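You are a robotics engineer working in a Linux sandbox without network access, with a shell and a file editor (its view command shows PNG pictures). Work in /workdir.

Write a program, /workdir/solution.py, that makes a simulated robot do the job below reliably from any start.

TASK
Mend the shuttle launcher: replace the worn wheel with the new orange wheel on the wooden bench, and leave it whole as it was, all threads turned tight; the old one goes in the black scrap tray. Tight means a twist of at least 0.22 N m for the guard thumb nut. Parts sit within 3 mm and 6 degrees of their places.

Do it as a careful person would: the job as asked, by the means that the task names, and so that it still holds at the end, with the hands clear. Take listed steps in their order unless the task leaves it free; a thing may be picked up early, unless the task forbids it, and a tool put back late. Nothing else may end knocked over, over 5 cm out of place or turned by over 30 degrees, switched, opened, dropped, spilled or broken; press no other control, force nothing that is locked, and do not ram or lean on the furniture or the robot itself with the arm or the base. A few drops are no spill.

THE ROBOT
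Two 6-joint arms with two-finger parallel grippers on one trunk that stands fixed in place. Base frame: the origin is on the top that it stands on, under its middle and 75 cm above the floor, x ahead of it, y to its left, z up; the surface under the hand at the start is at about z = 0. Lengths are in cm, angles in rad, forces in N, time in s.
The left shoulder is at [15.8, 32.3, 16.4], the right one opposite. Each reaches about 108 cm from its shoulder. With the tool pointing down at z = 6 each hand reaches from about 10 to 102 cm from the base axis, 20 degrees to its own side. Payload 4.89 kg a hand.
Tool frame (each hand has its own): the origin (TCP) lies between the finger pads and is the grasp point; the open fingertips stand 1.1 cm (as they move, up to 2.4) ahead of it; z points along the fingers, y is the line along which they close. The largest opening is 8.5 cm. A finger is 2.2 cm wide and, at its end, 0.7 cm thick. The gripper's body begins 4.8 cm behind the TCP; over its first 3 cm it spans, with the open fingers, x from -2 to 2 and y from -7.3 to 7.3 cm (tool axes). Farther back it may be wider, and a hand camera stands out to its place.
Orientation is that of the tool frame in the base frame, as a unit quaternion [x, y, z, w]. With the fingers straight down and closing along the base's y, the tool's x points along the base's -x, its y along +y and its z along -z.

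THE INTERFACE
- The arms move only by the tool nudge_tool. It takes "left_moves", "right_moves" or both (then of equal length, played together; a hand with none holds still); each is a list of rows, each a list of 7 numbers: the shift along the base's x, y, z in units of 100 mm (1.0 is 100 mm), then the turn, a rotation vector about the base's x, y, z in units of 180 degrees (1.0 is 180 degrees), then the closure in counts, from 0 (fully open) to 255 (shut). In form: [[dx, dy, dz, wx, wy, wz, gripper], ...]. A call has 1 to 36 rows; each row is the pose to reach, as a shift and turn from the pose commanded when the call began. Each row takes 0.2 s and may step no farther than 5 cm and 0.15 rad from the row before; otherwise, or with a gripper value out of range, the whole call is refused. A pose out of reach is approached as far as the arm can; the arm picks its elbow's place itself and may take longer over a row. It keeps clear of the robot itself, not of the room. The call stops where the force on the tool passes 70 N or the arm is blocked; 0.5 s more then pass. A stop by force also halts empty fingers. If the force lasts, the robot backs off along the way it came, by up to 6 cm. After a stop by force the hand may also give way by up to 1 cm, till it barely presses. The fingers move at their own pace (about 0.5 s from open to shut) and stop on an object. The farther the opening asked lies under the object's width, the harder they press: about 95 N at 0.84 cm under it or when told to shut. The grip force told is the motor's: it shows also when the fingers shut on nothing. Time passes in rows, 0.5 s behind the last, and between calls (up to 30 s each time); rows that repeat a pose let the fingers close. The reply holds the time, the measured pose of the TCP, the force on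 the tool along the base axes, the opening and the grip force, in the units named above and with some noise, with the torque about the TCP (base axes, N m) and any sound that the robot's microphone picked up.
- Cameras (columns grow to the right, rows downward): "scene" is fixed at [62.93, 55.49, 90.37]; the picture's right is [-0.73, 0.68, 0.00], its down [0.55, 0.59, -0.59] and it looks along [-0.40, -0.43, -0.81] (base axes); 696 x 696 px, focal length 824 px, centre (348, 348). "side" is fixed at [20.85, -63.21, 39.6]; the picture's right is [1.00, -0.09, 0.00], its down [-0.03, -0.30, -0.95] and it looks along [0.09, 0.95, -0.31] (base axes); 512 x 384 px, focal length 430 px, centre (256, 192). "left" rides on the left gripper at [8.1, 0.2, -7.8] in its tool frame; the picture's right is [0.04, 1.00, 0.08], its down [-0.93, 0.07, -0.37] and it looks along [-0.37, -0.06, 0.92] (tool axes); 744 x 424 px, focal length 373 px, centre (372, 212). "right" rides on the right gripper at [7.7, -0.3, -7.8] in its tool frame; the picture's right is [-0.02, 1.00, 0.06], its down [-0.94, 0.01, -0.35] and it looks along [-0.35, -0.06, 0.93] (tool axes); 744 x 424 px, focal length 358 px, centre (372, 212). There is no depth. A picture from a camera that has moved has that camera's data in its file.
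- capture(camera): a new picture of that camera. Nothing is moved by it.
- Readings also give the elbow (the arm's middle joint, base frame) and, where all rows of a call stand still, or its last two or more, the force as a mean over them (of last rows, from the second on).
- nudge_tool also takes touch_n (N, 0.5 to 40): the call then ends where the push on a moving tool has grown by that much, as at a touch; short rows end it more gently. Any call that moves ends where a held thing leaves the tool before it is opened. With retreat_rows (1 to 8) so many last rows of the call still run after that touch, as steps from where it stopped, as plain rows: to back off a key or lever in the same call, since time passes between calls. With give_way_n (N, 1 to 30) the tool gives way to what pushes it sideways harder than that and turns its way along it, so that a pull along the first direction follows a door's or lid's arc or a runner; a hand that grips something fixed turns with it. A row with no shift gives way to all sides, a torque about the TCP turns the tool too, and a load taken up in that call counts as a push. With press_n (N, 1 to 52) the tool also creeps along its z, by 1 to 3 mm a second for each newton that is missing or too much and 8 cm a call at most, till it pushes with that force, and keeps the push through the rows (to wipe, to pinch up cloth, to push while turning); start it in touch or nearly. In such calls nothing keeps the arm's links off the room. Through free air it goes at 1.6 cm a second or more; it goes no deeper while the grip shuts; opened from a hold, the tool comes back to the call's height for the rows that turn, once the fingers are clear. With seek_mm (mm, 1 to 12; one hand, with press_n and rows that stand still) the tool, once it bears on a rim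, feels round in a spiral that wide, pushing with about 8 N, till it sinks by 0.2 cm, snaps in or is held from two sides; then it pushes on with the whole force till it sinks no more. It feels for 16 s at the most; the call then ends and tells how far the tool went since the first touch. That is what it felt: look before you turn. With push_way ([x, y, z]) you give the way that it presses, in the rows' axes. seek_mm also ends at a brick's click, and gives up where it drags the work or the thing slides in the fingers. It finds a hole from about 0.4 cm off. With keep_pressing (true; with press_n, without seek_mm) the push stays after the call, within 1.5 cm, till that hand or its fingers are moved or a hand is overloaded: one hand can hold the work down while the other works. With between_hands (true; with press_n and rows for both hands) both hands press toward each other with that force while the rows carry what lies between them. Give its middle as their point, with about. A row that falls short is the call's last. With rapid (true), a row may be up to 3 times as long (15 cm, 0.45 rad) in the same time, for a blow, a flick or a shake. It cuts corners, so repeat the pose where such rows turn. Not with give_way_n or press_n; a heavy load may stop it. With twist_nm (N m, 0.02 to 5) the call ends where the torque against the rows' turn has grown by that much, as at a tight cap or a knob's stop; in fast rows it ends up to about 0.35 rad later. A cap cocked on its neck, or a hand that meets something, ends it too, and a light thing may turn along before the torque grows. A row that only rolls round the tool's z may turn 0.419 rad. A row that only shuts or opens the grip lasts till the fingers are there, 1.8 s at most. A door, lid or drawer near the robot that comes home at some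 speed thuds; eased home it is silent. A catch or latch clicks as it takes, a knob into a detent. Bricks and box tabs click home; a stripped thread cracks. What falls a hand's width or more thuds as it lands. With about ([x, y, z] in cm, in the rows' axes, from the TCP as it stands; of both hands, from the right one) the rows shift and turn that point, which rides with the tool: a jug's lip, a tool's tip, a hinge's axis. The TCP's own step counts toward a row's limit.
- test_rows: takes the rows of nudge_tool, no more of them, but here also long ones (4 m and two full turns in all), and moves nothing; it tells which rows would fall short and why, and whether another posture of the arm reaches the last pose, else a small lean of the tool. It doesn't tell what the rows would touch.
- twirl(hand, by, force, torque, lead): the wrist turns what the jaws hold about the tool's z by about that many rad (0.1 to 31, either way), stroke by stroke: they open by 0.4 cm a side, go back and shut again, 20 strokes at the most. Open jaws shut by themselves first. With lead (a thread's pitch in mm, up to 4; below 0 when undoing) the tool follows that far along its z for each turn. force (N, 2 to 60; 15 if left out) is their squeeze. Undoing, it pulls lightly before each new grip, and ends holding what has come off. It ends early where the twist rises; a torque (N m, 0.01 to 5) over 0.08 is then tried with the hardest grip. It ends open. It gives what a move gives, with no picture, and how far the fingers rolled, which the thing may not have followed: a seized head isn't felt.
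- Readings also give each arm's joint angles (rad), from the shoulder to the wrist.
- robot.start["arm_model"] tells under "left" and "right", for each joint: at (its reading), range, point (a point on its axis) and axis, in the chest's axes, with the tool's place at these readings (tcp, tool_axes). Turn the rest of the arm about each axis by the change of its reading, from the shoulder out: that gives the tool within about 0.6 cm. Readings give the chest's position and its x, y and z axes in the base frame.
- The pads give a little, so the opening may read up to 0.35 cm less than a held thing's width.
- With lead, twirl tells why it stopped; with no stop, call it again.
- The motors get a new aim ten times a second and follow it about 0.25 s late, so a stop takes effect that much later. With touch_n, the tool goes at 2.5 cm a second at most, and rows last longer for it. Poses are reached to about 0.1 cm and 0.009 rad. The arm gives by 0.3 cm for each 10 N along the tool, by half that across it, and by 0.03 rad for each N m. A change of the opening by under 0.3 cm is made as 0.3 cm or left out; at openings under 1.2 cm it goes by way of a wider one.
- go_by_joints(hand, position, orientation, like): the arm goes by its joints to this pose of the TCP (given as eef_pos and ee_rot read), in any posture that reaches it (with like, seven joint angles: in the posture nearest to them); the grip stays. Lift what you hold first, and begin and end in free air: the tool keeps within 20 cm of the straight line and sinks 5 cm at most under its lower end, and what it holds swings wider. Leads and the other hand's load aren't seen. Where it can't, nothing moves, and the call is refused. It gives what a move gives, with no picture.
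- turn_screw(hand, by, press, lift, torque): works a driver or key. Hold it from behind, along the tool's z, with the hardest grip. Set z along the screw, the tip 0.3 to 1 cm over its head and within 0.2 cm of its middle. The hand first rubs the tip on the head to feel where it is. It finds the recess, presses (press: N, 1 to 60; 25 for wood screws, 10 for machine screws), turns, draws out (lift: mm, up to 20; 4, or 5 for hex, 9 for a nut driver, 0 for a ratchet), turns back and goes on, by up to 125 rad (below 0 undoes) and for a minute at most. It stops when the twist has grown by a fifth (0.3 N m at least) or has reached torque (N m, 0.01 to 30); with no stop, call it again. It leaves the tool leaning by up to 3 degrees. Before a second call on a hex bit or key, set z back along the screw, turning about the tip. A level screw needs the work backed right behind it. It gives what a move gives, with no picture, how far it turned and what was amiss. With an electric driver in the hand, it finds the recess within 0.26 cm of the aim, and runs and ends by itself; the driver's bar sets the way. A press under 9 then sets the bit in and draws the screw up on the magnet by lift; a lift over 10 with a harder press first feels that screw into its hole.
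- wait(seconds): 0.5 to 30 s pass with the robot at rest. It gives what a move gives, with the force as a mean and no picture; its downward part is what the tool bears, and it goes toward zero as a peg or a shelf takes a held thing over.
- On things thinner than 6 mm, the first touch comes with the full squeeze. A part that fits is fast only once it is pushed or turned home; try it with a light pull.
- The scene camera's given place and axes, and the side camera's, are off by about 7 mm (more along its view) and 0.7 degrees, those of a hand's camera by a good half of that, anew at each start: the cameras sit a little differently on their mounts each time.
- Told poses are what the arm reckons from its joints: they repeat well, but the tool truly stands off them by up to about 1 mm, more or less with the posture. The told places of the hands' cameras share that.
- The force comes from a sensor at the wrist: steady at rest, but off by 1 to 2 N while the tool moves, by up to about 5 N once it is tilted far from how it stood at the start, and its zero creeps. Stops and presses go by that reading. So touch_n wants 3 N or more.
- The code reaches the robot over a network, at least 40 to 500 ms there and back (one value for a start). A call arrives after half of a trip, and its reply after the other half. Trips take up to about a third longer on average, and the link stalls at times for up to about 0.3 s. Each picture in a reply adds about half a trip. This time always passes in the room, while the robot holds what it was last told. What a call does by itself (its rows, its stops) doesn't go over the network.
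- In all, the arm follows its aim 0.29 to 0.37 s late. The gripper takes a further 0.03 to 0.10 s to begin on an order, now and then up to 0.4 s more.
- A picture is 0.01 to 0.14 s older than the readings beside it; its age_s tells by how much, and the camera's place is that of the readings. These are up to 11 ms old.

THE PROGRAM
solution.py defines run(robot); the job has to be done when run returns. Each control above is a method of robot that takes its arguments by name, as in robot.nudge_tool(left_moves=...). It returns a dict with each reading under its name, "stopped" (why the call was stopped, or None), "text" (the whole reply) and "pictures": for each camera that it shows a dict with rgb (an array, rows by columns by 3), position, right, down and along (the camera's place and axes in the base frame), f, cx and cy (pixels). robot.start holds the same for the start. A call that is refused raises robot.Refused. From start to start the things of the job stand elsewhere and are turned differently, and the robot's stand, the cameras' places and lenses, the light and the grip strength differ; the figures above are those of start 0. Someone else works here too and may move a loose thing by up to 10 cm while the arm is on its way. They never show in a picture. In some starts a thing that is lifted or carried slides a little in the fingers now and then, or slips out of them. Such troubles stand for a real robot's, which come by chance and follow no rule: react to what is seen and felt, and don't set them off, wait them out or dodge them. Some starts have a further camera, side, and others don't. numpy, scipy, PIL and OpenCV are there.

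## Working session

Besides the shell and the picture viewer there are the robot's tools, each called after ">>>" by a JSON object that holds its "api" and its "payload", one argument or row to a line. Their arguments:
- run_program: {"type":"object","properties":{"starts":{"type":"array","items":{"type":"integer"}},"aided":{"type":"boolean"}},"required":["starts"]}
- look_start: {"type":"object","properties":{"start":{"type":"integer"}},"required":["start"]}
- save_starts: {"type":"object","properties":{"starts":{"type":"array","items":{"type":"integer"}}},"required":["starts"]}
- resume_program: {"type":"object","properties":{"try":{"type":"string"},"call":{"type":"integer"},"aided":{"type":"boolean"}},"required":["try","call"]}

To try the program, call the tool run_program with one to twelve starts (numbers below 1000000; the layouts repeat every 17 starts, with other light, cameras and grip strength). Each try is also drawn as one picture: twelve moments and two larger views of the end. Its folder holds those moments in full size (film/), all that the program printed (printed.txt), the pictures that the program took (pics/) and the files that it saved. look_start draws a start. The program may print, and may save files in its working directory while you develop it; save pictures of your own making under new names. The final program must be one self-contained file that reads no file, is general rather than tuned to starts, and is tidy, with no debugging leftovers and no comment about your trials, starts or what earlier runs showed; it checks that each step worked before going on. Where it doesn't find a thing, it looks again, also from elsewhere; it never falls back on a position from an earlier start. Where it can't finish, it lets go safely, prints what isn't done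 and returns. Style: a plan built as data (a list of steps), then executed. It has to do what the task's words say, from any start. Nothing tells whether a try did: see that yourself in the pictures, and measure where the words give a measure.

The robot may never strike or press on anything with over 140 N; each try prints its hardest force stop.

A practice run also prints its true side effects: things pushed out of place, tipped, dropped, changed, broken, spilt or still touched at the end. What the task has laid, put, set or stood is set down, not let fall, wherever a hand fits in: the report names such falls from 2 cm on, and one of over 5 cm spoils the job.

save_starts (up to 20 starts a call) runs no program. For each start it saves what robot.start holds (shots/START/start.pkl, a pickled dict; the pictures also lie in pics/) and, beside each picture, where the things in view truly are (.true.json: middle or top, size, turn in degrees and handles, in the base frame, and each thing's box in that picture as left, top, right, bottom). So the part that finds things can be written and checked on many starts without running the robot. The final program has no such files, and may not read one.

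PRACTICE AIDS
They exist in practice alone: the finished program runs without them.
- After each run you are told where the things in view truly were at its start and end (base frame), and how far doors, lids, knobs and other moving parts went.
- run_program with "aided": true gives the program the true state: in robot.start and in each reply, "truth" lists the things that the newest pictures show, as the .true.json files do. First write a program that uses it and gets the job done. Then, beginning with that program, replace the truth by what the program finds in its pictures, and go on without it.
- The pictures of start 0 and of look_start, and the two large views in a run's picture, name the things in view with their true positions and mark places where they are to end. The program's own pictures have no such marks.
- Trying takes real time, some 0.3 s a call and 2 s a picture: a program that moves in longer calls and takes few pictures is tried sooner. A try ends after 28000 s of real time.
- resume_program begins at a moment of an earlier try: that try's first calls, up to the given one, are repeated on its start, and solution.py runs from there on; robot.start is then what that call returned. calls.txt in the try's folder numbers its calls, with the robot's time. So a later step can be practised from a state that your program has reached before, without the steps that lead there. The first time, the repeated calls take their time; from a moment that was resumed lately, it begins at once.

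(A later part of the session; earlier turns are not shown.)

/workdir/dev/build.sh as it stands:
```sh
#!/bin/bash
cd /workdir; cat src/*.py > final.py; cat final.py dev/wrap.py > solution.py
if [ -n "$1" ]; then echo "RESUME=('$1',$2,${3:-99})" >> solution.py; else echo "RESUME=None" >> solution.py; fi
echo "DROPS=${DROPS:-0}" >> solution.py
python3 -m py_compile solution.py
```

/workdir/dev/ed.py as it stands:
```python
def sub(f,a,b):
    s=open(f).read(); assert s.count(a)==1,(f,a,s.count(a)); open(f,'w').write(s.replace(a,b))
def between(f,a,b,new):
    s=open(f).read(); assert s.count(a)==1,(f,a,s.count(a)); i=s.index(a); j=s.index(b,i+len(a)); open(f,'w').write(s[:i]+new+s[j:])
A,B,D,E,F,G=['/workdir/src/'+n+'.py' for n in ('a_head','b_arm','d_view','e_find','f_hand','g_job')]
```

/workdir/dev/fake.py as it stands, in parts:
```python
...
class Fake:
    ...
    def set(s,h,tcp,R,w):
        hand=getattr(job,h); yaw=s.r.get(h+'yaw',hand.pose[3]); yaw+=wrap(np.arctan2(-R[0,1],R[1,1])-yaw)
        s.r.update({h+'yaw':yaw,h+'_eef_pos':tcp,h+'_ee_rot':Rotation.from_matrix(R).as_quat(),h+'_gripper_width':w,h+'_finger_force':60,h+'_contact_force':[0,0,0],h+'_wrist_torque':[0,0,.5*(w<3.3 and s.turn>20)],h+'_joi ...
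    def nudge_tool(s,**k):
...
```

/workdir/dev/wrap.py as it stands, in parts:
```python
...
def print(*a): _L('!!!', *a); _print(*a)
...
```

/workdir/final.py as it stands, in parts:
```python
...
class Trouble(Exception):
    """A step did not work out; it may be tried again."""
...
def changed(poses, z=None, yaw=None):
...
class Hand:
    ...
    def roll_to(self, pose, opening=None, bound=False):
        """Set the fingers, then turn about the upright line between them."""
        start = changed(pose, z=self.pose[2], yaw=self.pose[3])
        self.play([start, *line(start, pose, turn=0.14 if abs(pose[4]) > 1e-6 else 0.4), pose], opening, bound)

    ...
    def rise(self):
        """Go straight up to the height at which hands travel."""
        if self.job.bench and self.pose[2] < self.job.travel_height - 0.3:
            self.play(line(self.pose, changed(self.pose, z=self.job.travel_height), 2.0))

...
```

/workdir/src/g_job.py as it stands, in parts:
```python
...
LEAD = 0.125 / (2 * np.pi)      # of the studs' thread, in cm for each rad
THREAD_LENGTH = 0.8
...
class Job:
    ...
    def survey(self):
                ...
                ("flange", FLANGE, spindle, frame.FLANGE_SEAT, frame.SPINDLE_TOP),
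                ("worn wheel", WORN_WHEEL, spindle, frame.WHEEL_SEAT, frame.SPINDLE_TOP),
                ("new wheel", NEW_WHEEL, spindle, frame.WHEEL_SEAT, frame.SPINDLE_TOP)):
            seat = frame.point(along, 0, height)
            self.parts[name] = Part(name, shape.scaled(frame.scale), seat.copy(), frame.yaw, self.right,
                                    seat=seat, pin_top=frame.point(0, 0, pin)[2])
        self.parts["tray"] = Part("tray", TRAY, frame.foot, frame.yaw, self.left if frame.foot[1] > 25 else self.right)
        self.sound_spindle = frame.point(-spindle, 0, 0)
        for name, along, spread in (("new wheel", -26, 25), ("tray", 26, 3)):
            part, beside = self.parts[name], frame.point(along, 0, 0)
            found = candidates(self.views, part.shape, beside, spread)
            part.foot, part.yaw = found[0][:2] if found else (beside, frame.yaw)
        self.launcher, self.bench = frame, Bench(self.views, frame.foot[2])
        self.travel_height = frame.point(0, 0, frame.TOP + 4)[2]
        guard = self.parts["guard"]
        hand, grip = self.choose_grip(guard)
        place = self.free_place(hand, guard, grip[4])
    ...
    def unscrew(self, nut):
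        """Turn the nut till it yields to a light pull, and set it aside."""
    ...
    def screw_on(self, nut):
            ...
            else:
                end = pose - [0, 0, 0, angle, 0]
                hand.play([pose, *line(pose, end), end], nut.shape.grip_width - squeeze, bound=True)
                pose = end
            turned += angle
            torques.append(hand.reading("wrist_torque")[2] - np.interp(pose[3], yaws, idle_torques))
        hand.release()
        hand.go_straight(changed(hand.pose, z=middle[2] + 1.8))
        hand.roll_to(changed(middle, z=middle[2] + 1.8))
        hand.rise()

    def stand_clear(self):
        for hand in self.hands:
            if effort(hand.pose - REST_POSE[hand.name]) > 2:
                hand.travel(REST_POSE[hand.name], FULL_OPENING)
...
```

```bash
cd /workdir; python3 - <<'E'
import sys; sys.path.insert(0,'dev')
from ed import *
sub(G,'''        hand.roll_to(changed(middle, z=middle[2] + 1.8))
        hand.rise()
''','''        hand.roll_to(changed(middle, z=middle[2] + 1.8))
        hand.rise()
        if turned < 0.4 * THREAD_LENGTH / LEAD:
            self.unscrew(nut)
            raise Trouble(f"the {nut.name} jammed short of its seat")
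''')
sub(G,'''        for name, along, spread in (("new wheel"''','''        # Only where to look first: each thing is found in a close picture before it is used.
        for name, along, spread in (("new wheel"''')
E
DROPS=0 dev/build.sh; (python3 dev/fake.py runs/025_start4 1 0 & python3 dev/fake.py runs/025_start12 1 0; wait) 2>&1 | tail -12
python3 - <<'E'
# turn needed to get tight, from the logs
import glob,re,numpy as np
out=[]
for d in sorted(glob.glob('/workdir/runs/02[569]_*')):
    for sec in open(d+'/log.txt').read().split('=== '):
        if sec.startswith('screw on') and '!!!' not in sec.split('The launcher')[0][:-5]:
            t=0;prev=None
            for l in sec.split('\n'):
                m=re.search(r' a=(\S+),\S+ .* w=(\S+)/(\d+)',l)
                if not m: continue
                y=float(m[1])
                if prev is not None and int(m[3])>5 and ('stroke' in l or '_nu2<screw_on' in l or 'press_n' in l): t+=max(prev-y,0)
                prev=y
            out.append(round(np.radians(t)))
print(sorted(out))
E
```

```text
runs/025_start4 END False 1116 27
screw on right nut: the right nut jammed short of its seat
screw on right nut: the right nut jammed short of its seat
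screw on right nut: the right nut jammed short of its seat
screw on right nut: the right nut jammed short of its seat
screw on right nut: the right nut jammed short of its seat
screw on right nut: the right nut jammed short of its seat
screw on right nut: the right nut jammed short of its seat
screw on right nut: the right nut jammed short of its seat
screw on right nut False 1072 27 14 (array([-0., -0.,  0.]), np.float64(1.0))
[-7.4  26.   64.   -1.57  0.  ] [ 12.5  -10.5   17.05   1.4   -0.  ] None [4.42]
runs/025_start12 END False 1072 27
[33, 33, 33, 33, 36, 36, 36, 36, 37, 37, 37, 37, 37, 38, 38, 38, 40, 40, 40, 40, 40, 40, 41, 41, 41, 42, 42, 42, 43, 43, 43, 43, 43, 43, 44, 45, 45, 45, 46, 46, 47, 47, 47, 49, 51]
```

```bash
cd /workdir; sed -i 's/s.turn>20/s.turn>45/' dev/fake.py; (python3 dev/fake.py runs/025_start4 1 0 & python3 dev/fake.py runs/025_start12 1 0; wait) 2>&1 | tail -4; cp -r src bak/src5; cp final.py solution.py; python3 -m py_compile solution.py; wc -l solution.py; grep -n -i -E "open\(|truth|pickle|debug|start [0-9]|imwrite" solution.py
```

```text
runs/025_start4 END True 612 13
runs/025_start12 END True 582 13
1481 solution.py
```

>>> {"api": "run_program", "payload": {
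  "starts": [1003,1010,1011,1016,1019,1021,1023,1025,1029,1031,1034,1041],
  "aided": false
}}

```text
start 1003: the program ran to its end; ended at 953 s after 414 calls; force stops 0; side effects: none; picture: runs/030_start1003/film.png
truly, at the start (base frame, cm): wheel guard middle [27.6, 12.0, 11.6], turned -92.0 degrees; orange wheel middle [21.5, -10.5, 1.8], turned 129.0 degrees; wheel flange middle [27.9, 17.8, 7.4], turned -92.0 degrees; orange wheel middle [27.4, 6.2, 5.1], turned -92.0 degrees; wheel flange middle [27.4, 6.2, 7.4], turned -92.0 degrees; guard thumb nut middle [28.2, 25.8, 11.7], turned -92.0 degrees; guard thumb nut middle [27.1, -1.8, 11.7], turned -92.0 degrees; worn wheel middle [27.9, 17.8, 5.1], turned -92.0 degrees; black scrap tray top [26.1, 37.2, 0.4], turned -90.0 degrees; scrap tray middle [26.1, 37.2, 1.4], turned -90.0 degrees; leaflet middle [60.3, 20.2, 12.5], turned -79.0 degrees; thread spool middle [28.1, -23.6, 2.6], turned 106.0 degrees
truly, at the end (base frame, cm): wheel guard middle [27.6, 12.0, 11.6], turned -92.0 degrees; orange wheel middle [27.9, 17.8, 5.1], turned 149.0 degrees; wheel flange middle [27.8, 17.8, 7.4], turned -94.0 degrees; orange wheel middle [27.4, 6.2, 5.1], turned -92.0 degrees; wheel flange middle [27.4, 6.2, 7.4], turned -92.0 degrees; guard thumb nut middle [28.2, 25.8, 11.7], turned -120.0 degrees; guard thumb nut middle [27.1, -1.8, 11.7], turned 32.0 degrees; worn wheel middle [26.1, 37.1, 2.2], turned -92.0 degrees; black scrap tray top [26.1, 37.2, 0.4], turned -90.0 degrees; scrap tray middle [26.1, 37.2, 1.4], turned -90.0 degrees; leaflet middle [60.3, 20.2, 12.5], turned -79.0 degrees
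screw on left nut: row 2 steps farther than a row can; nothing moved
screw on left nut: row 2 steps farther than a row can; nothing moved
screw on left nut: the right hand fell short (stopped in row 6 (right hand): the held thing left the tool; the commanded pose is now the measured one)
screw on left nut: the right hand fell short (stopped in row 7 (right hand): the held thing left the tool; the commanded pose is now the measured one)
screw on left nut: row 2 steps farther than a row can; nothing moved
screw on left nut: row 2 steps farther than a row can; nothing moved
screw on left nut: row 2 steps farther than a row can; nothing moved
screw on left nut: row 2 steps farther than a row can; nothing moved
Not done: screw on left nut, stand clear

start 1010: the program ran to its end; ended at 907 s after 319 calls; force stops 0; side effects: none; picture: runs/030_start1010/film.png
truly, at the start (base frame, cm): wheel guard middle [29.2, 40.8, 11.1], turned -93.0 degrees; orange wheel middle [29.4, 46.4, 4.8], turned -93.0 degrees; wheel flange middle [29.4, 46.4, 7.0], turned -93.0 degrees; orange wheel middle [28.8, 13.2, 1.6], turned 85.0 degrees; wheel flange middle [28.9, 35.2, 7.0], turned -93.0 degrees; guard thumb nut middle [29.8, 54.2, 11.2], turned -93.0 degrees; guard thumb nut middle [28.5, 27.4, 11.2], turned -93.0 degrees; worn wheel middle [28.9, 35.2, 4.8], turned -93.0 degrees; black scrap tray top [29.9, 66.4, 0.2], turned -77.0 degrees; thread spool middle [27.3, 0.9, 2.7], turned 101.0 degrees; hand wheel middle [43.3, -0.1, 1.4], turned 41.0 degrees; spool cap middle [32.3, 4.9, 0.5], turned 45.0 degrees; bronze ring middle [33.3, -9.2, 0.2], turned 78.0 degrees; spool seat middle [26.8, -6.3, 0.3], turned 77.0 degrees; cork chuck middle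 [44.7, -13.9, 1.1], turned 52.0 degrees; scrap tray middle [29.9, 66.4, 1.1], turned -77.0 degrees
truly, at the end (base frame, cm): wheel guard middle [29.1, 40.8, 11.0], turned -93.0 degrees; orange wheel middle [29.4, 46.4, 4.8], turned -93.0 degrees; wheel flange middle [29.4, 46.4, 7.0], turned -93.0 degrees; orange wheel middle [28.9, 35.2, 4.8], turned 85.0 degrees; wheel flange middle [28.9, 35.2, 7.0], turned -62.0 degrees; guard thumb nut middle [29.8, 54.2, 11.2], turned -115.0 degrees; guard thumb nut middle [28.5, 27.4, 11.2], turned 170.0 degrees; worn wheel middle [29.9, 66.4, 2.0], turned -123.0 degrees; black scrap tray top [29.9, 66.4, 0.2], turned -77.0 degrees; bronze ring middle [33.3, -9.2, 0.2], turned 78.0 degrees; thread spool middle [27.3, 0.9, 2.7], turned 101.0 degrees; spool seat middle [26.8, -6.3, 0.3], turned 77.0 degrees; cork chuck middle [44.7, -13.9, 1.1], turned 52.0 degrees; hand wheel middle [43.3, -0.1, 1.4], turned 41.0 degrees; spool cap middle [32.3, 4.9, 0.5], turned 45.0 degrees; leaflet middle [62.1, -28.9, 13.0], turned -93.0 degrees
The launcher is mended.

start 1011: the program ran to its end; ended at 965 s after 378 calls; force stops 0; side effects: none; picture: runs/030_start1011/film.png
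truly, at the start (base frame, cm): wheel guard middle [25.9, 30.9, 11.5], turned -93.0 degrees; orange wheel middle [6.0, 20.5, 1.7], turned -131.0 degrees; wheel flange middle [26.2, 36.6, 7.3], turned -93.0 degrees; orange wheel middle [25.7, 25.1, 5.0], turned -93.0 degrees; wheel flange middle [25.7, 25.1, 7.3], turned -93.0 degrees; guard thumb nut middle [26.7, 44.7, 11.6], turned -93.0 degrees; guard thumb nut middle [25.2, 17.1, 11.6], turned -93.0 degrees; worn wheel middle [26.2, 36.6, 5.0], turned -93.0 degrees; black scrap tray top [25.0, 58.3, 0.3], turned -105.0 degrees; thread spool middle [28.1, -4.8, 2.8], turned 96.0 degrees; spool cap middle [34.8, -5.5, 0.7], turned 138.0 degrees; leaflet middle [59.8, 31.9, 12.2], turned -95.0 degrees; hand wheel middle [41.5, -11.9, 1.3], turned 35.0 degrees; bronze ring middle [30.0, -13.1, 0.3], turned 121.0 degrees; scrap tray middle [25.0, 58.3, 1.3], turned -105.0 degrees; cork chuck middle [40.8, -24.0, 1.3], turned 94.0 degrees
truly, at the end (base frame, cm): wheel guard middle [26.0, 30.8, 11.5], turned -93.0 degrees; orange wheel middle [26.3, 36.6, 5.0], turned -141.0 degrees; wheel flange middle [26.2, 36.6, 7.3], turned -75.0 degrees; orange wheel middle [25.7, 25.1, 5.0], turned -93.0 degrees; wheel flange middle [25.7, 25.1, 7.3], turned -93.0 degrees; guard thumb nut middle [26.7, 44.7, 11.6], turned 51.0 degrees; guard thumb nut middle [25.2, 17.1, 11.6], turned -94.0 degrees; worn wheel middle [25.0, 58.3, 2.1], turned -63.0 degrees; black scrap tray top [25.0, 58.3, 0.3], turned -105.0 degrees; thread spool middle [28.1, -4.8, 2.8], turned 96.0 degrees; bronze ring middle [30.0, -13.1, 0.3], turned 121.0 degrees; spool cap middle [34.8, -5.5, 0.7], turned 138.0 degrees; hand wheel middle [41.5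, -11.9, 1.3], turned 35.0 degrees; cork chuck middle [40.8, -24.0, 1.3], turned 94.0 degrees; spool seat middle [20.8, -18.5, 0.4], turned 103.0 degrees
fit flange: the flange slipped out of the fingers
The launcher is mended.

start 1016: the program ran to its end; ended at 1138 s after 438 calls; force stops 0; side effects: none; picture: runs/030_start1016/film.png
truly, at the start (base frame, cm): wheel guard middle [24.3, 33.9, 10.2], turned -86.0 degrees; orange wheel middle [19.8, 9.6, 1.3], turned 115.0 degrees; wheel flange middle [24.0, 39.2, 6.4], turned -86.0 degrees; orange wheel middle [24.7, 28.5, 4.3], turned -86.0 degrees; wheel flange middle [24.7, 28.5, 6.4], turned -86.0 degrees; guard thumb nut middle [23.5, 46.5, 10.3], turned -86.0 degrees; guard thumb nut middle [25.2, 21.2, 10.3], turned -86.0 degrees; worn wheel middle [24.0, 39.2, 4.3], turned -86.0 degrees; black scrap tray top [24.8, 58.4, 0.0], turned -98.0 degrees; hand wheel middle [43.2, -11.8, 1.1], turned 82.0 degrees; leaflet middle [52.2, 26.8, 12.7], turned -99.0 degrees; leaflet middle [61.0, -27.0, 12.7], turned -99.0 degrees; spool cap middle [36.8, -6.4, 0.3], turned 136.0 degrees; cork chuck middle [45.7, -19.6, 0.8], turned 106.0 degrees; thread spool middle [29.2, -6.7, 2.4], turned 123.0 degrees; scrap tray middle [24.8, 58.4, 0.9], turned -98.0 degrees
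truly, at the end (base frame, cm): wheel guard middle [24.3, 33.9, 10.2], turned -86.0 degrees; orange wheel middle [24.0, 39.2, 4.3], turned 94.0 degrees; wheel flange middle [24.0, 39.2, 6.4], turned -86.0 degrees; orange wheel middle [24.7, 28.5, 4.3], turned -86.0 degrees; wheel flange middle [24.7, 28.5, 6.4], turned -86.0 degrees; spindle cap middle [24.0, 39.2, 7.6], turned -66.0 degrees; guard thumb nut middle [23.5, 46.5, 10.3], turned -54.0 degrees; guard thumb nut middle [25.2, 21.2, 10.3], turned -67.0 degrees; worn wheel middle [24.7, 58.4, 1.7], turned -66.0 degrees; black scrap tray top [24.8, 58.4, 0.0], turned -98.0 degrees; thread spool middle [29.2, -6.7, 2.4], turned 123.0 degrees; spool seat middle [28.0, -13.7, 0.1], turned 64.0 degrees; bronze ring middle [35.2, -16.3, 0.0], turned 136.0 degrees; spool cap middle [36.8, -6.4, 0.3], turned 136.0 degrees; hand wheel middle [43.2, -11.8, 1.1], turned 82.0 degrees; cork chuck middle [45.7, -19.6, 0.8], turned 106.0 degrees
The launcher is mended.

start 1019: the program ran to its end; ended at 739 s after 322 calls; force stops 0; side effects: none; picture: runs/030_start1019/film.png
truly, at the start (base frame, cm): wheel guard middle [27.0, 16.6, 10.9], turned -93.0 degrees; orange wheel middle [27.3, 22.3, 4.5], turned -93.0 degrees; wheel flange middle [27.3, 22.3, 6.8], turned -93.0 degrees; orange wheel middle [18.5, -5.9, 1.3], turned 155.0 degrees; wheel flange middle [26.7, 10.9, 6.8], turned -93.0 degrees; guard thumb nut middle [27.8, 30.2, 11.0], turned -93.0 degrees; guard thumb nut middle [26.3, 3.0, 11.0], turned -93.0 degrees; worn wheel middle [26.7, 10.9, 4.5], turned -93.0 degrees; black scrap tray top [26.8, 43.9, -0.1], turned -110.0 degrees; light switch rocker middle [78.7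, 63.8, 43.8], turned to 7.0 degrees (shut -7.0, open 7.0); leaflet middle [52.4, 13.0, 13.6], turned -80.0 degrees; scrap tray middle [26.8, 43.9, 1.0], turned -110.0 degrees
truly, at the end (base frame, cm): wheel guard middle [26.9, 16.5, 10.9], turned -93.0 degrees; orange wheel middle [27.3, 22.3, 4.5], turned -93.0 degrees; wheel flange middle [27.3, 22.3, 6.8], turned -93.0 degrees; orange wheel middle [26.8, 10.9, 4.5], turned 175.0 degrees; wheel flange middle [26.7, 11.0, 6.8], turned -63.0 degrees; guard thumb nut middle [27.8, 30.2, 11.0], turned 82.0 degrees; guard thumb nut middle [26.3, 3.0, 11.0], turned -71.0 degrees; worn wheel middle [26.7, 43.9, 1.7], turned 47.0 degrees; black scrap tray top [26.8, 43.9, -0.1], turned -110.0 degrees; thread spool middle [24.3, -20.6, 2.3], turned 75.0 degrees; spool cap middle [32.7, -19.7, 0.2], turned 67.0 degrees; hand wheel middle [43.1, -27.6, 1.1], turned 94.0 degrees; bronze ring middle [30.6, -30.9, -0.1], turned 76.0 degrees; spool seat middle [23.7, -32.6, 0.0], turned 90.0 degrees; leaflet middle [52.4, 13.0, 13.6], turned -80.0 degrees
truly, parts that move: light switch rocker turns from -7 (shut) to 7 (open) degrees: 7 at the start, 7 to 7 on the way, 7 at the end
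The launcher is mended.

start 1021: the program ran to its end; ended at 1130 s after 416 calls; force stops 0; side effects: none; picture: runs/030_start1021/film.png
truly, at the start (base frame, cm): wheel guard middle [25.7, 43.5, 10.6], turned -89.0 degrees; orange wheel middle [20.6, 22.9, 1.2], turned -36.0 degrees; wheel flange middle [25.6, 49.1, 6.5], turned -89.0 degrees; orange wheel middle [25.8, 37.9, 4.3], turned -89.0 degrees; wheel flange middle [25.8, 37.9, 6.5], turned -89.0 degrees; guard thumb nut middle [25.5, 56.9, 10.7], turned -89.0 degrees; guard thumb nut middle [26.0, 30.1, 10.7], turned -89.0 degrees; worn wheel middle [25.6, 49.1, 4.3], turned -89.0 degrees; black scrap tray top [24.2, 70.0, -0.3], turned -90.0 degrees; thread spool middle [28.0, 8.9, 2.2], turned 96.0 degrees; leaflet middle [56.2, 32.6, 12.9], turned -74.0 degrees; hand wheel middle [42.6, 1.0, 0.8], turned 129.0 degrees; spool cap middle [31.3, -0.9, 0.2], turned 53.0 degrees; bronze ring middle [35.1, -5.7, -0.2], turned 110.0 degrees; spool seat middle [25.2, -4.8, -0.1], turned 64.0 degrees; scrap tray middle [24.2, 70.0, 0.7], turned -90.0 degrees
truly, at the end (base frame, cm): wheel guard middle [25.7, 43.3, 10.6], turned -89.0 degrees; orange wheel middle [25.7, 49.1, 4.3], turned -57.0 degrees; wheel flange middle [25.6, 49.1, 6.5], turned -106.0 degrees; orange wheel middle [25.8, 37.9, 4.3], turned -89.0 degrees; wheel flange middle [25.8, 37.9, 6.5], turned -89.0 degrees; guard thumb nut middle [25.5, 56.9, 10.7], turned -81.0 degrees; guard thumb nut middle [26.0, 30.1, 10.7], turned -26.0 degrees; worn wheel middle [24.4, 70.0, 1.5], turned 51.0 degrees; black scrap tray top [24.2, 70.0, -0.3], turned -90.0 degrees; bronze ring middle [35.1, -5.7, -0.2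], turned 110.0 degrees; cork chuck middle [45.2, -15.4, 0.8], turned 67.0 degrees; spool seat middle [25.2, -4.8, -0.1], turned 64.0 degrees; spool cap middle [31.3, -0.9, 0.2], turned 53.0 degrees; hand wheel middle [42.6, 1.0, 0.8], turned 129.0 degrees; thread spool middle [28.0, 8.9, 2.2], turned 96.0 degrees; leaflet middle [61.4, -28.9, 12.9], turned -84.0 degrees
fit flange: the flange slipped out of the fingers
The launcher is mended.

start 1023: the program ran to its end; ended at 762 s after 302 calls; force stops 0; side effects: none; picture: runs/030_start1023/film.png
truly, at the start (base frame, cm): wheel guard middle [27.3, 39.9, 11.1], turned -90.0 degrees; orange wheel middle [39.8, 6.5, 1.7], turned -17.0 degrees; wheel flange middle [27.3, 45.5, 7.1], turned -90.0 degrees; orange wheel middle [27.2, 34.3, 4.9], turned -90.0 degrees; wheel flange middle [27.2, 34.3, 7.1], turned -90.0 degrees; spindle cap middle [27.3, 45.5, 8.3], turned -90.0 degrees; guard thumb nut middle [27.4, 53.2, 11.3], turned -90.0 degrees; guard thumb nut middle [27.2, 26.5, 11.3], turned -90.0 degrees; worn wheel middle [27.3, 45.5, 4.9], turned -90.0 degrees; black scrap tray top [25.2, 67.2, 0.3], turned -75.0 degrees; thread spool middle [27.8, 0.9, 2.5], turned 113.0 degrees; spool cap middle [34.4, 0.3, 0.7], turned 90.0 degrees; hand wheel middle [44.8, -5.0, 1.5], turned 76.0 degrees; bronze ring middle [32.6, -7.5, 0.4], turned 97.0 degrees; cork chuck middle [41.9, -12.5, 1.3], turned 85.0 degrees; spool seat middle [21.0, -11.9, 0.5], turned 91.0 degrees
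truly, at the end (base frame, cm): wheel guard middle [27.3, 40.0, 11.1], turned -90.0 degrees; orange wheel middle [27.3, 45.5, 4.9], turned -17.0 degrees; wheel flange middle [27.3, 45.4, 7.1], turned -137.0 degrees; orange wheel middle [27.2, 34.3, 4.9], turned -90.0 degrees; wheel flange middle [27.2, 34.3, 7.1], turned -90.0 degrees; spindle cap middle [27.3, 45.5, 8.3], turned -86.0 degrees; guard thumb nut middle [27.4, 53.2, 11.3], turned -132.0 degrees; guard thumb nut middle [27.2, 26.5, 11.3], turned 117.0 degrees; worn wheel middle [25.1, 67.2, 2.1], turned -71.0 degrees; black scrap tray top [25.2, 67.2, 0.3], turned -75.0 degrees; bronze ring middle [32.6, -7.5, 0.4], turned 97.0 degrees; cork chuck middle [41.9, -12.5, 1.3], turned 85.0 degrees; thread spool middle [27.8, 0.9, 2.5], turned 113.0 degrees; spool seat middle [21.0, -11.9, 0.5], turned 91.0 degrees; spool cap middle [34.4, 0.3, 0.7], turned 90.0 degrees; hand wheel middle [44.8, -5.0, 1.5], turned 76.0 degrees
The launcher is mended.

start 1025: the program ran to its end; ended at 1103 s after 438 calls; force stops 0; side effects: none; picture: runs/030_start1025/film.png
truly, at the start (base frame, cm): wheel guard middle [23.8, 38.2, 10.8], turned -93.0 degrees; orange wheel middle [9.2, 17.2, 1.6], turned 147.0 degrees; wheel flange middle [24.1, 43.7, 6.8], turned -93.0 degrees; orange wheel middle [23.5, 32.7, 4.7], turned -93.0 degrees; wheel flange middle [23.5, 32.7, 6.8], turned -93.0 degrees; spindle cap middle [24.1, 43.7, 8.1], turned -93.0 degrees; guard thumb nut middle [24.5, 51.3, 11.0], turned -93.0 degrees; spindle cap middle [23.5, 32.7, 8.1], turned -93.0 degrees; guard thumb nut middle [23.1, 25.1, 11.0], turned -93.0 degrees; worn wheel middle [24.1, 43.7, 4.7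], turned -93.0 degrees; black scrap tray top [23.6, 65.1, 0.2], turned -75.0 degrees; leaflet middle [49.4, 32.6, 12.2], turned -83.0 degrees; leaflet middle [53.5, -26.9, 12.2], turned -109.0 degrees; scrap tray middle [23.6, 65.1, 1.2], turned -75.0 degrees; thread spool middle [24.1, 5.3, 2.4], turned 32.0 degrees
truly, at the end (base frame, cm): wheel guard middle [23.9, 38.3, 10.8], turned -93.0 degrees; orange wheel middle [24.1, 43.7, 4.7], turned 127.0 degrees; wheel flange middle [24.1, 43.6, 6.8], turned -94.0 degrees; orange wheel middle [23.5, 32.7, 4.7], turned -93.0 degrees; wheel flange middle [23.5, 32.7, 6.8], turned -93.0 degrees; spindle cap middle [24.1, 43.7, 8.1], turned -94.0 degrees; guard thumb nut middle [24.5, 51.3, 11.0], turned -104.0 degrees; spindle cap middle [23.5, 32.7, 8.1], turned -93.0 degrees; guard thumb nut middle [23.1, 25.1, 11.0], turned -151.0 degrees; worn wheel middle [23.6, 65.2, 2.0], turned -123.0 degrees; black scrap tray top [23.6, 65.1, 0.2], turned -75.0 degrees; bronze ring middle [27.3, -12.7, 0.2], turned 126.0 degrees; cork chuck middle [40.1, -20.4, 1.2], turned 39.0 degrees; leaflet middle [53.5, -26.9, 12.2], turned -109.0 degrees; spool seat middle [20.5, -11.5, 0.4], turned 68.0 degrees; hand wheel middle [37.5, -2.0, 1.4], turned 65.0 degrees
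The launcher is mended.

start 1029: the program ran to its end; ended at 1082 s after 440 calls; force stops 0; side effects: none; picture: runs/030_start1029/film.png
truly, at the start (base frame, cm): wheel guard middle [23.4, 40.4, 10.9], turned -85.0 degrees; orange wheel middle [22.9, 46.1, 4.5], turned -85.0 degrees; wheel flange middle [22.9, 46.1, 6.8], turned -85.0 degrees; orange wheel middle [3.3, 19.2, 1.3], turned -11.0 degrees; guard thumb nut middle [22.2, 54.0, 11.1], turned -85.0 degrees; guard thumb nut middle [24.6, 26.8, 11.1], turned -85.0 degrees; worn wheel middle [23.9, 34.7, 4.5], turned -85.0 degrees; black scrap tray top [22.5, 67.6, -0.2], turned -73.0 degrees; leaflet middle [54.5, 39.5, 12.9], turned -98.0 degrees; thread spool middle [27.8, 6.7, 2.4], turned 137.0 degrees; spool cap middle [33.2, 8.5, 0.2], turned 103.0 degrees; hand wheel middle [43.3, 1.9, 1.0], turned 144.0 degrees; bronze ring middle [32.1, -3.2, -0.2], turned 137.0 degrees; spool seat middle [26.4, -5.3, -0.1], turned 71.0 degrees; cork chuck middle [40.8, -17.3, 0.8], turned 71.0 degrees; scrap tray middle [22.5, 67.6, 0.8], turned -73.0 degrees
truly, at the end (base frame, cm): wheel guard middle [23.4, 40.5, 10.9], turned -85.0 degrees; orange wheel middle [22.9, 46.1, 4.5], turned -85.0 degrees; wheel flange middle [22.9, 46.1, 6.8], turned -85.0 degrees; orange wheel middle [23.9, 34.7, 4.5], turned -51.0 degrees; guard thumb nut middle [22.2, 54.0, 11.1], turned -89.0 degrees; guard thumb nut middle [24.6, 26.8, 11.1], turned 74.0 degrees; worn wheel middle [22.5, 67.7, 1.7], turned -135.0 degrees; black scrap tray top [22.5, 67.6, -0.2], turned -73.0 degrees; cork chuck middle [40.8, -17.3, 0.8], turned 71.0 degrees; spool seat middle [26.4, -5.3, -0.1],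 turned 71.0 degrees; bronze ring middle [32.1, -3.2, -0.2], turned 137.0 degrees; thread spool middle [27.8, 6.7, 2.4], turned 137.0 degrees; hand wheel middle [43.3, 1.9, 1.0], turned 144.0 degrees; spool cap middle [33.2, 8.5, 0.2], turned 103.0 degrees; leaflet middle [62.3, -26.2, 12.9], turned -79.0 degrees
The launcher is mended.

start 1031: the program ran to its end; ended at 1343 s after 547 calls; force stops 0; side effects: none; picture: runs/030_start1031/film.png
truly, at the start (base frame, cm): wheel guard middle [23.3, 38.8, 10.8], turned -92.0 degrees; orange wheel middle [23.6, 44.6, 4.3], turned -92.0 degrees; wheel flange middle [23.6, 44.6, 6.5], turned -92.0 degrees; orange wheel middle [21.5, 11.6, 0.9], turned -68.0 degrees; wheel flange middle [23.1, 32.9, 6.5], turned -92.0 degrees; guard thumb nut middle [23.9, 52.8, 11.0], turned -92.0 degrees; guard thumb nut middle [22.7, 24.8, 11.0], turned -92.0 degrees; worn wheel middle [23.1, 32.9, 4.3], turned -92.0 degrees; black scrap tray top [22.8, 64.9, -0.6], turned -89.0 degrees; leaflet middle [47.9, 34.3, 11.6], turned -110.0 degrees; spool cap middle [30.7, 0.8, -0.2], turned 63.0 degrees; thread spool middle [21.0, 1.8, 1.9], turned 87.0 degrees; hand wheel middle [38.5, -8.1, 0.6], turned 126.0 degrees; bronze ring middle [27.1, -7.4, -0.5], turned 91.0 degrees; scrap tray middle [22.8, 64.9, 0.4], turned -89.0 degrees
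truly, at the end (base frame, cm): wheel guard middle [23.4, 38.7, 10.8], turned -92.0 degrees; orange wheel middle [23.6, 44.6, 4.3], turned -92.0 degrees; wheel flange middle [23.6, 44.6, 6.5], turned -92.0 degrees; orange wheel middle [23.0, 32.9, 4.3], turned -99.0 degrees; wheel flange middle [23.1, 32.9, 6.5], turned 138.0 degrees; guard thumb nut middle [23.9, 52.8, 11.0], turned -154.0 degrees; guard thumb nut middle [22.7, 24.8, 11.0], turned -172.0 degrees; worn wheel middle [22.8, 64.8, 1.3], turned -22.0 degrees; black scrap tray top [22.8, 64.9, -0.6], turned -89.0 degrees; hand wheel middle [38.5, -8.1, 0.6], turned 126.0 degrees; bronze ring middle [27.1, -7.4, -0.5], turned 91.0 degrees; cork chuck middle [38.0, -23.9, 0.5], turned 136.0 degrees; spool seat middle [19.7, -9.7, -0.4], turned 83.0 degrees; leaflet middle [51.8, -32.4, 11.6], turned -97.0 degrees; thread spool middle [21.0, 1.8, 1.9], turned 87.0 degrees; spool cap middle [30.7, 0.8, -0.2], turned 63.0 degrees
The launcher is mended.

start 1034: the program ran to its end; ended at 1205 s after 541 calls; force stops 0; side effects: none; picture: runs/030_start1034/film.png
truly, at the start (base frame, cm): wheel guard middle [22.3, 41.2, 10.0], turned -84.0 degrees; orange wheel middle [21.8, 46.4, 4.1], turned -84.0 degrees; wheel flange middle [21.8, 46.4, 6.2], turned -84.0 degrees; orange wheel middle [14.7, 15.0, 1.2], turned -13.0 degrees; wheel flange middle [22.8, 36.0, 6.2], turned -84.0 degrees; guard thumb nut middle [21.0, 53.6, 10.1], turned -84.0 degrees; guard thumb nut middle [23.5, 28.7, 10.1], turned -84.0 degrees; worn wheel middle [22.8, 36.0, 4.1], turned -84.0 degrees; black scrap tray top [17.8, 68.4, -0.1], turned -89.0 degrees; leaflet middle [47.1, 34.7, 13.0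], turned -72.0 degrees; thread spool middle [27.4, 0.9, 2.1], turned 81.0 degrees; spool cap middle [34.4, 5.1, 0.2], turned 72.0 degrees; hand wheel middle [44.6, -2.1, 1.1], turned 55.0 degrees; bronze ring middle [32.4, -6.6, -0.1], turned 99.0 degrees; spool seat middle [23.9, -8.6, 0.0], turned 77.0 degrees; cork chuck middle [41.9, -19.9, 0.8], turned 141.0 degrees
truly, at the end (base frame, cm): wheel guard middle [22.2, 41.3, 10.0], turned -84.0 degrees; orange wheel middle [21.8, 46.4, 4.1], turned -84.0 degrees; wheel flange middle [21.8, 46.4, 6.2], turned -84.0 degrees; orange wheel middle [22.8, 36.0, 4.1], turned -53.0 degrees; wheel flange middle [22.8, 36.0, 6.2], turned 95.0 degrees; guard thumb nut middle [21.0, 53.6, 10.1], turned -59.0 degrees; spindle cap middle [22.8, 36.0, 7.4], turned 176.0 degrees; guard thumb nut middle [23.5, 28.7, 10.1], turned 65.0 degrees; worn wheel middle [17.9, 68.7, 1.6], turned 25.0 degrees; black scrap tray top [17.8, 68.4, -0.1], turned -89.0 degrees; bronze ring middle [32.4, -6.6, -0.1], turned 99.0 degrees; thread spool middle [27.4, 0.9, 2.1], turned 81.0 degrees; spool seat middle [23.9, -8.6, 0.0], turned 77.0 degrees; cork chuck middle [41.9, -19.9, 0.8], turned 141.0 degrees; hand wheel middle [44.6, -2.1, 1.1], turned 55.0 degrees; spool cap middle [34.4, 5.1, 0.2], turned 72.0 degrees
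The launcher is mended.

start 1041: the program ran to its end; ended at 830 s after 343 calls; force stops 0; side effects: none; picture: runs/030_start1041/film.png
truly, at the start (base frame, cm): wheel guard middle [29.7, 46.0, 12.0], turned -93.0 degrees; orange wheel middle [30.0, 19.8, 1.8], turned 123.0 degrees; wheel flange middle [29.9, 52.1, 7.6], turned -93.0 degrees; orange wheel middle [29.4, 40.0, 5.3], turned -93.0 degrees; wheel flange middle [29.4, 40.0, 7.6], turned -93.0 degrees; guard thumb nut middle [30.3, 60.5, 12.2], turned -93.0 degrees; guard thumb nut middle [29.0, 31.6, 12.2], turned -93.0 degrees; worn wheel middle [29.9, 52.1, 5.3], turned -93.0 degrees; black scrap tray top [31.4, 71.7, 0.3], turned -84.0 degrees; thread spool middle [29.1, 5.2, 2.7], turned 98.0 degrees; hand wheel middle [42.9, 4.0, 1.5], turned 122.0 degrees; spool cap middle [34.2, 7.8, 0.6], turned 98.0 degrees; bronze ring middle [34.3, -3.2, 0.3], turned 105.0 degrees; cork chuck middle [43.5, -8.5, 1.2], turned 144.0 degrees; spool seat middle [24.0, -2.9, 0.4], turned 78.0 degrees; scrap tray middle [31.4, 71.7, 1.3], turned -84.0 degrees
truly, at the end (base frame, cm): wheel guard middle [29.6, 46.1, 12.0], turned -93.0 degrees; orange wheel middle [29.9, 52.1, 5.3], turned 83.0 degrees; wheel flange middle [29.9, 52.1, 7.6], turned -93.0 degrees; orange wheel middle [29.4, 40.0, 5.3], turned -93.0 degrees; wheel flange middle [29.4, 40.0, 7.6], turned -93.0 degrees; guard thumb nut middle [30.3, 60.5, 12.2], turned 4.0 degrees; guard thumb nut middle [29.0, 31.6, 12.2], turned -171.0 degrees; worn wheel middle [31.4, 71.9, 2.2], turned -143.0 degrees; black scrap tray top [31.4, 71.7, 0.3], turned -84.0 degrees; cork chuck middle [43.5, -8.5, 1.2], turned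 144.0 degrees; bronze ring middle [34.3, -3.2, 0.3], turned 105.0 degrees; spool seat middle [24.0, -2.9, 0.4], turned 78.0 degrees; thread spool middle [29.1, 5.2, 2.7], turned 98.0 degrees; hand wheel middle [42.9, 4.0, 1.5], turned 122.0 degrees; spool cap middle [34.2, 7.8, 0.6], turned 98.0 degrees; leaflet middle [62.1, -25.7, 13.1], turned -96.0 degrees
The launcher is mended.
```

```bash
cd /workdir; ls runs/030_start1003; wc -l runs/030_start1003/calls.txt; grep -n -i "refus" runs/030_start1003/calls.txt | head; sed -n 268,345p runs/030_start1003/calls.txt | cut -c1-260
```

```text
calls.txt
film
film.png
pics
printed.txt
solution.py
408 runs/030_start1003/calls.txt
268 648.8 s nudge_tool
269 650.9 s nudge_tool
270 652.4 s nudge_tool
271 655.4 s nudge_tool
272 655.7 s capture
273 657.9 s nudge_tool
274 660.2 s nudge_tool
275 662.9 s nudge_tool
276 664.5 s nudge_tool
277 667.2 s nudge_tool
278 670.7 s nudge_tool
279 672.1 s nudge_tool
280 677.4 s nudge_tool
281 679.6 s nudge_tool
282 684.9 s nudge_tool
283 686.4 s nudge_tool
284 687.5 s nudge_tool
285 688.8 s nudge_tool
286 691.6 s nudge_tool
287 694.0 s nudge_tool
288 696.2 s nudge_tool
289 698.5 s nudge_tool
290 700.0 s nudge_tool
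291 704.3 s nudge_tool
292 708.8 s nudge_tool
293 713.1 s nudge_tool
294 717.5 s nudge_tool
295 721.8 s nudge_tool
296 726.3 s nudge_tool
297 730.6 s nudge_tool
298 735.1 s nudge_tool
299 739.4 s nudge_tool
300 743.9 s nudge_tool
301 747.1 s nudge_tool
302 749.6 s nudge_tool
303 752.1 s nudge_tool
304 756.8 s nudge_tool
305 758.5 s nudge_tool
306 761.0 s nudge_tool
307 763.4 s nudge_tool
308 764.9 s nudge_tool
309 766.6 s nudge_tool
310 768.1 s nudge_tool
311 769.6 s nudge_tool
312 771.1 s nudge_tool
313 773.4 s nudge_tool
314 775.0 s nudge_tool
315 777.3 s nudge_tool
316 778.8 s nudge_tool
317 781.3 s nudge_tool
318 782.6 s nudge_tool
319 784.5 s nudge_tool
320 785.8 s nudge_tool
321 787.3 s nudge_tool
322 787.7 s capture
323 790.0 s nudge_tool
324 791.6 s nudge_tool
325 794.3 s nudge_tool
326 795.9 s nudge_tool
327 797.4 s nudge_tool
328 798.5 s nudge_tool
329 801.4 s nudge_tool
330 803.6 s nudge_tool
331 805.9 s nudge_tool
332 808.2 s nudge_tool
333 810.5 s nudge_tool
334 811.9 s nudge_tool
335 813.4 s nudge_tool
336 814.8 s nudge_tool
337 815.1 s capture
338 821.1 s nudge_tool
339 822.6 s nudge_tool
340 825.2 s nudge_tool
341 826.4 s nudge_tool
342 827.9 s nudge_tool
343 829.0 s nudge_tool
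344 831.8 s nudge_tool
345 834.1 s nudge_tool
```

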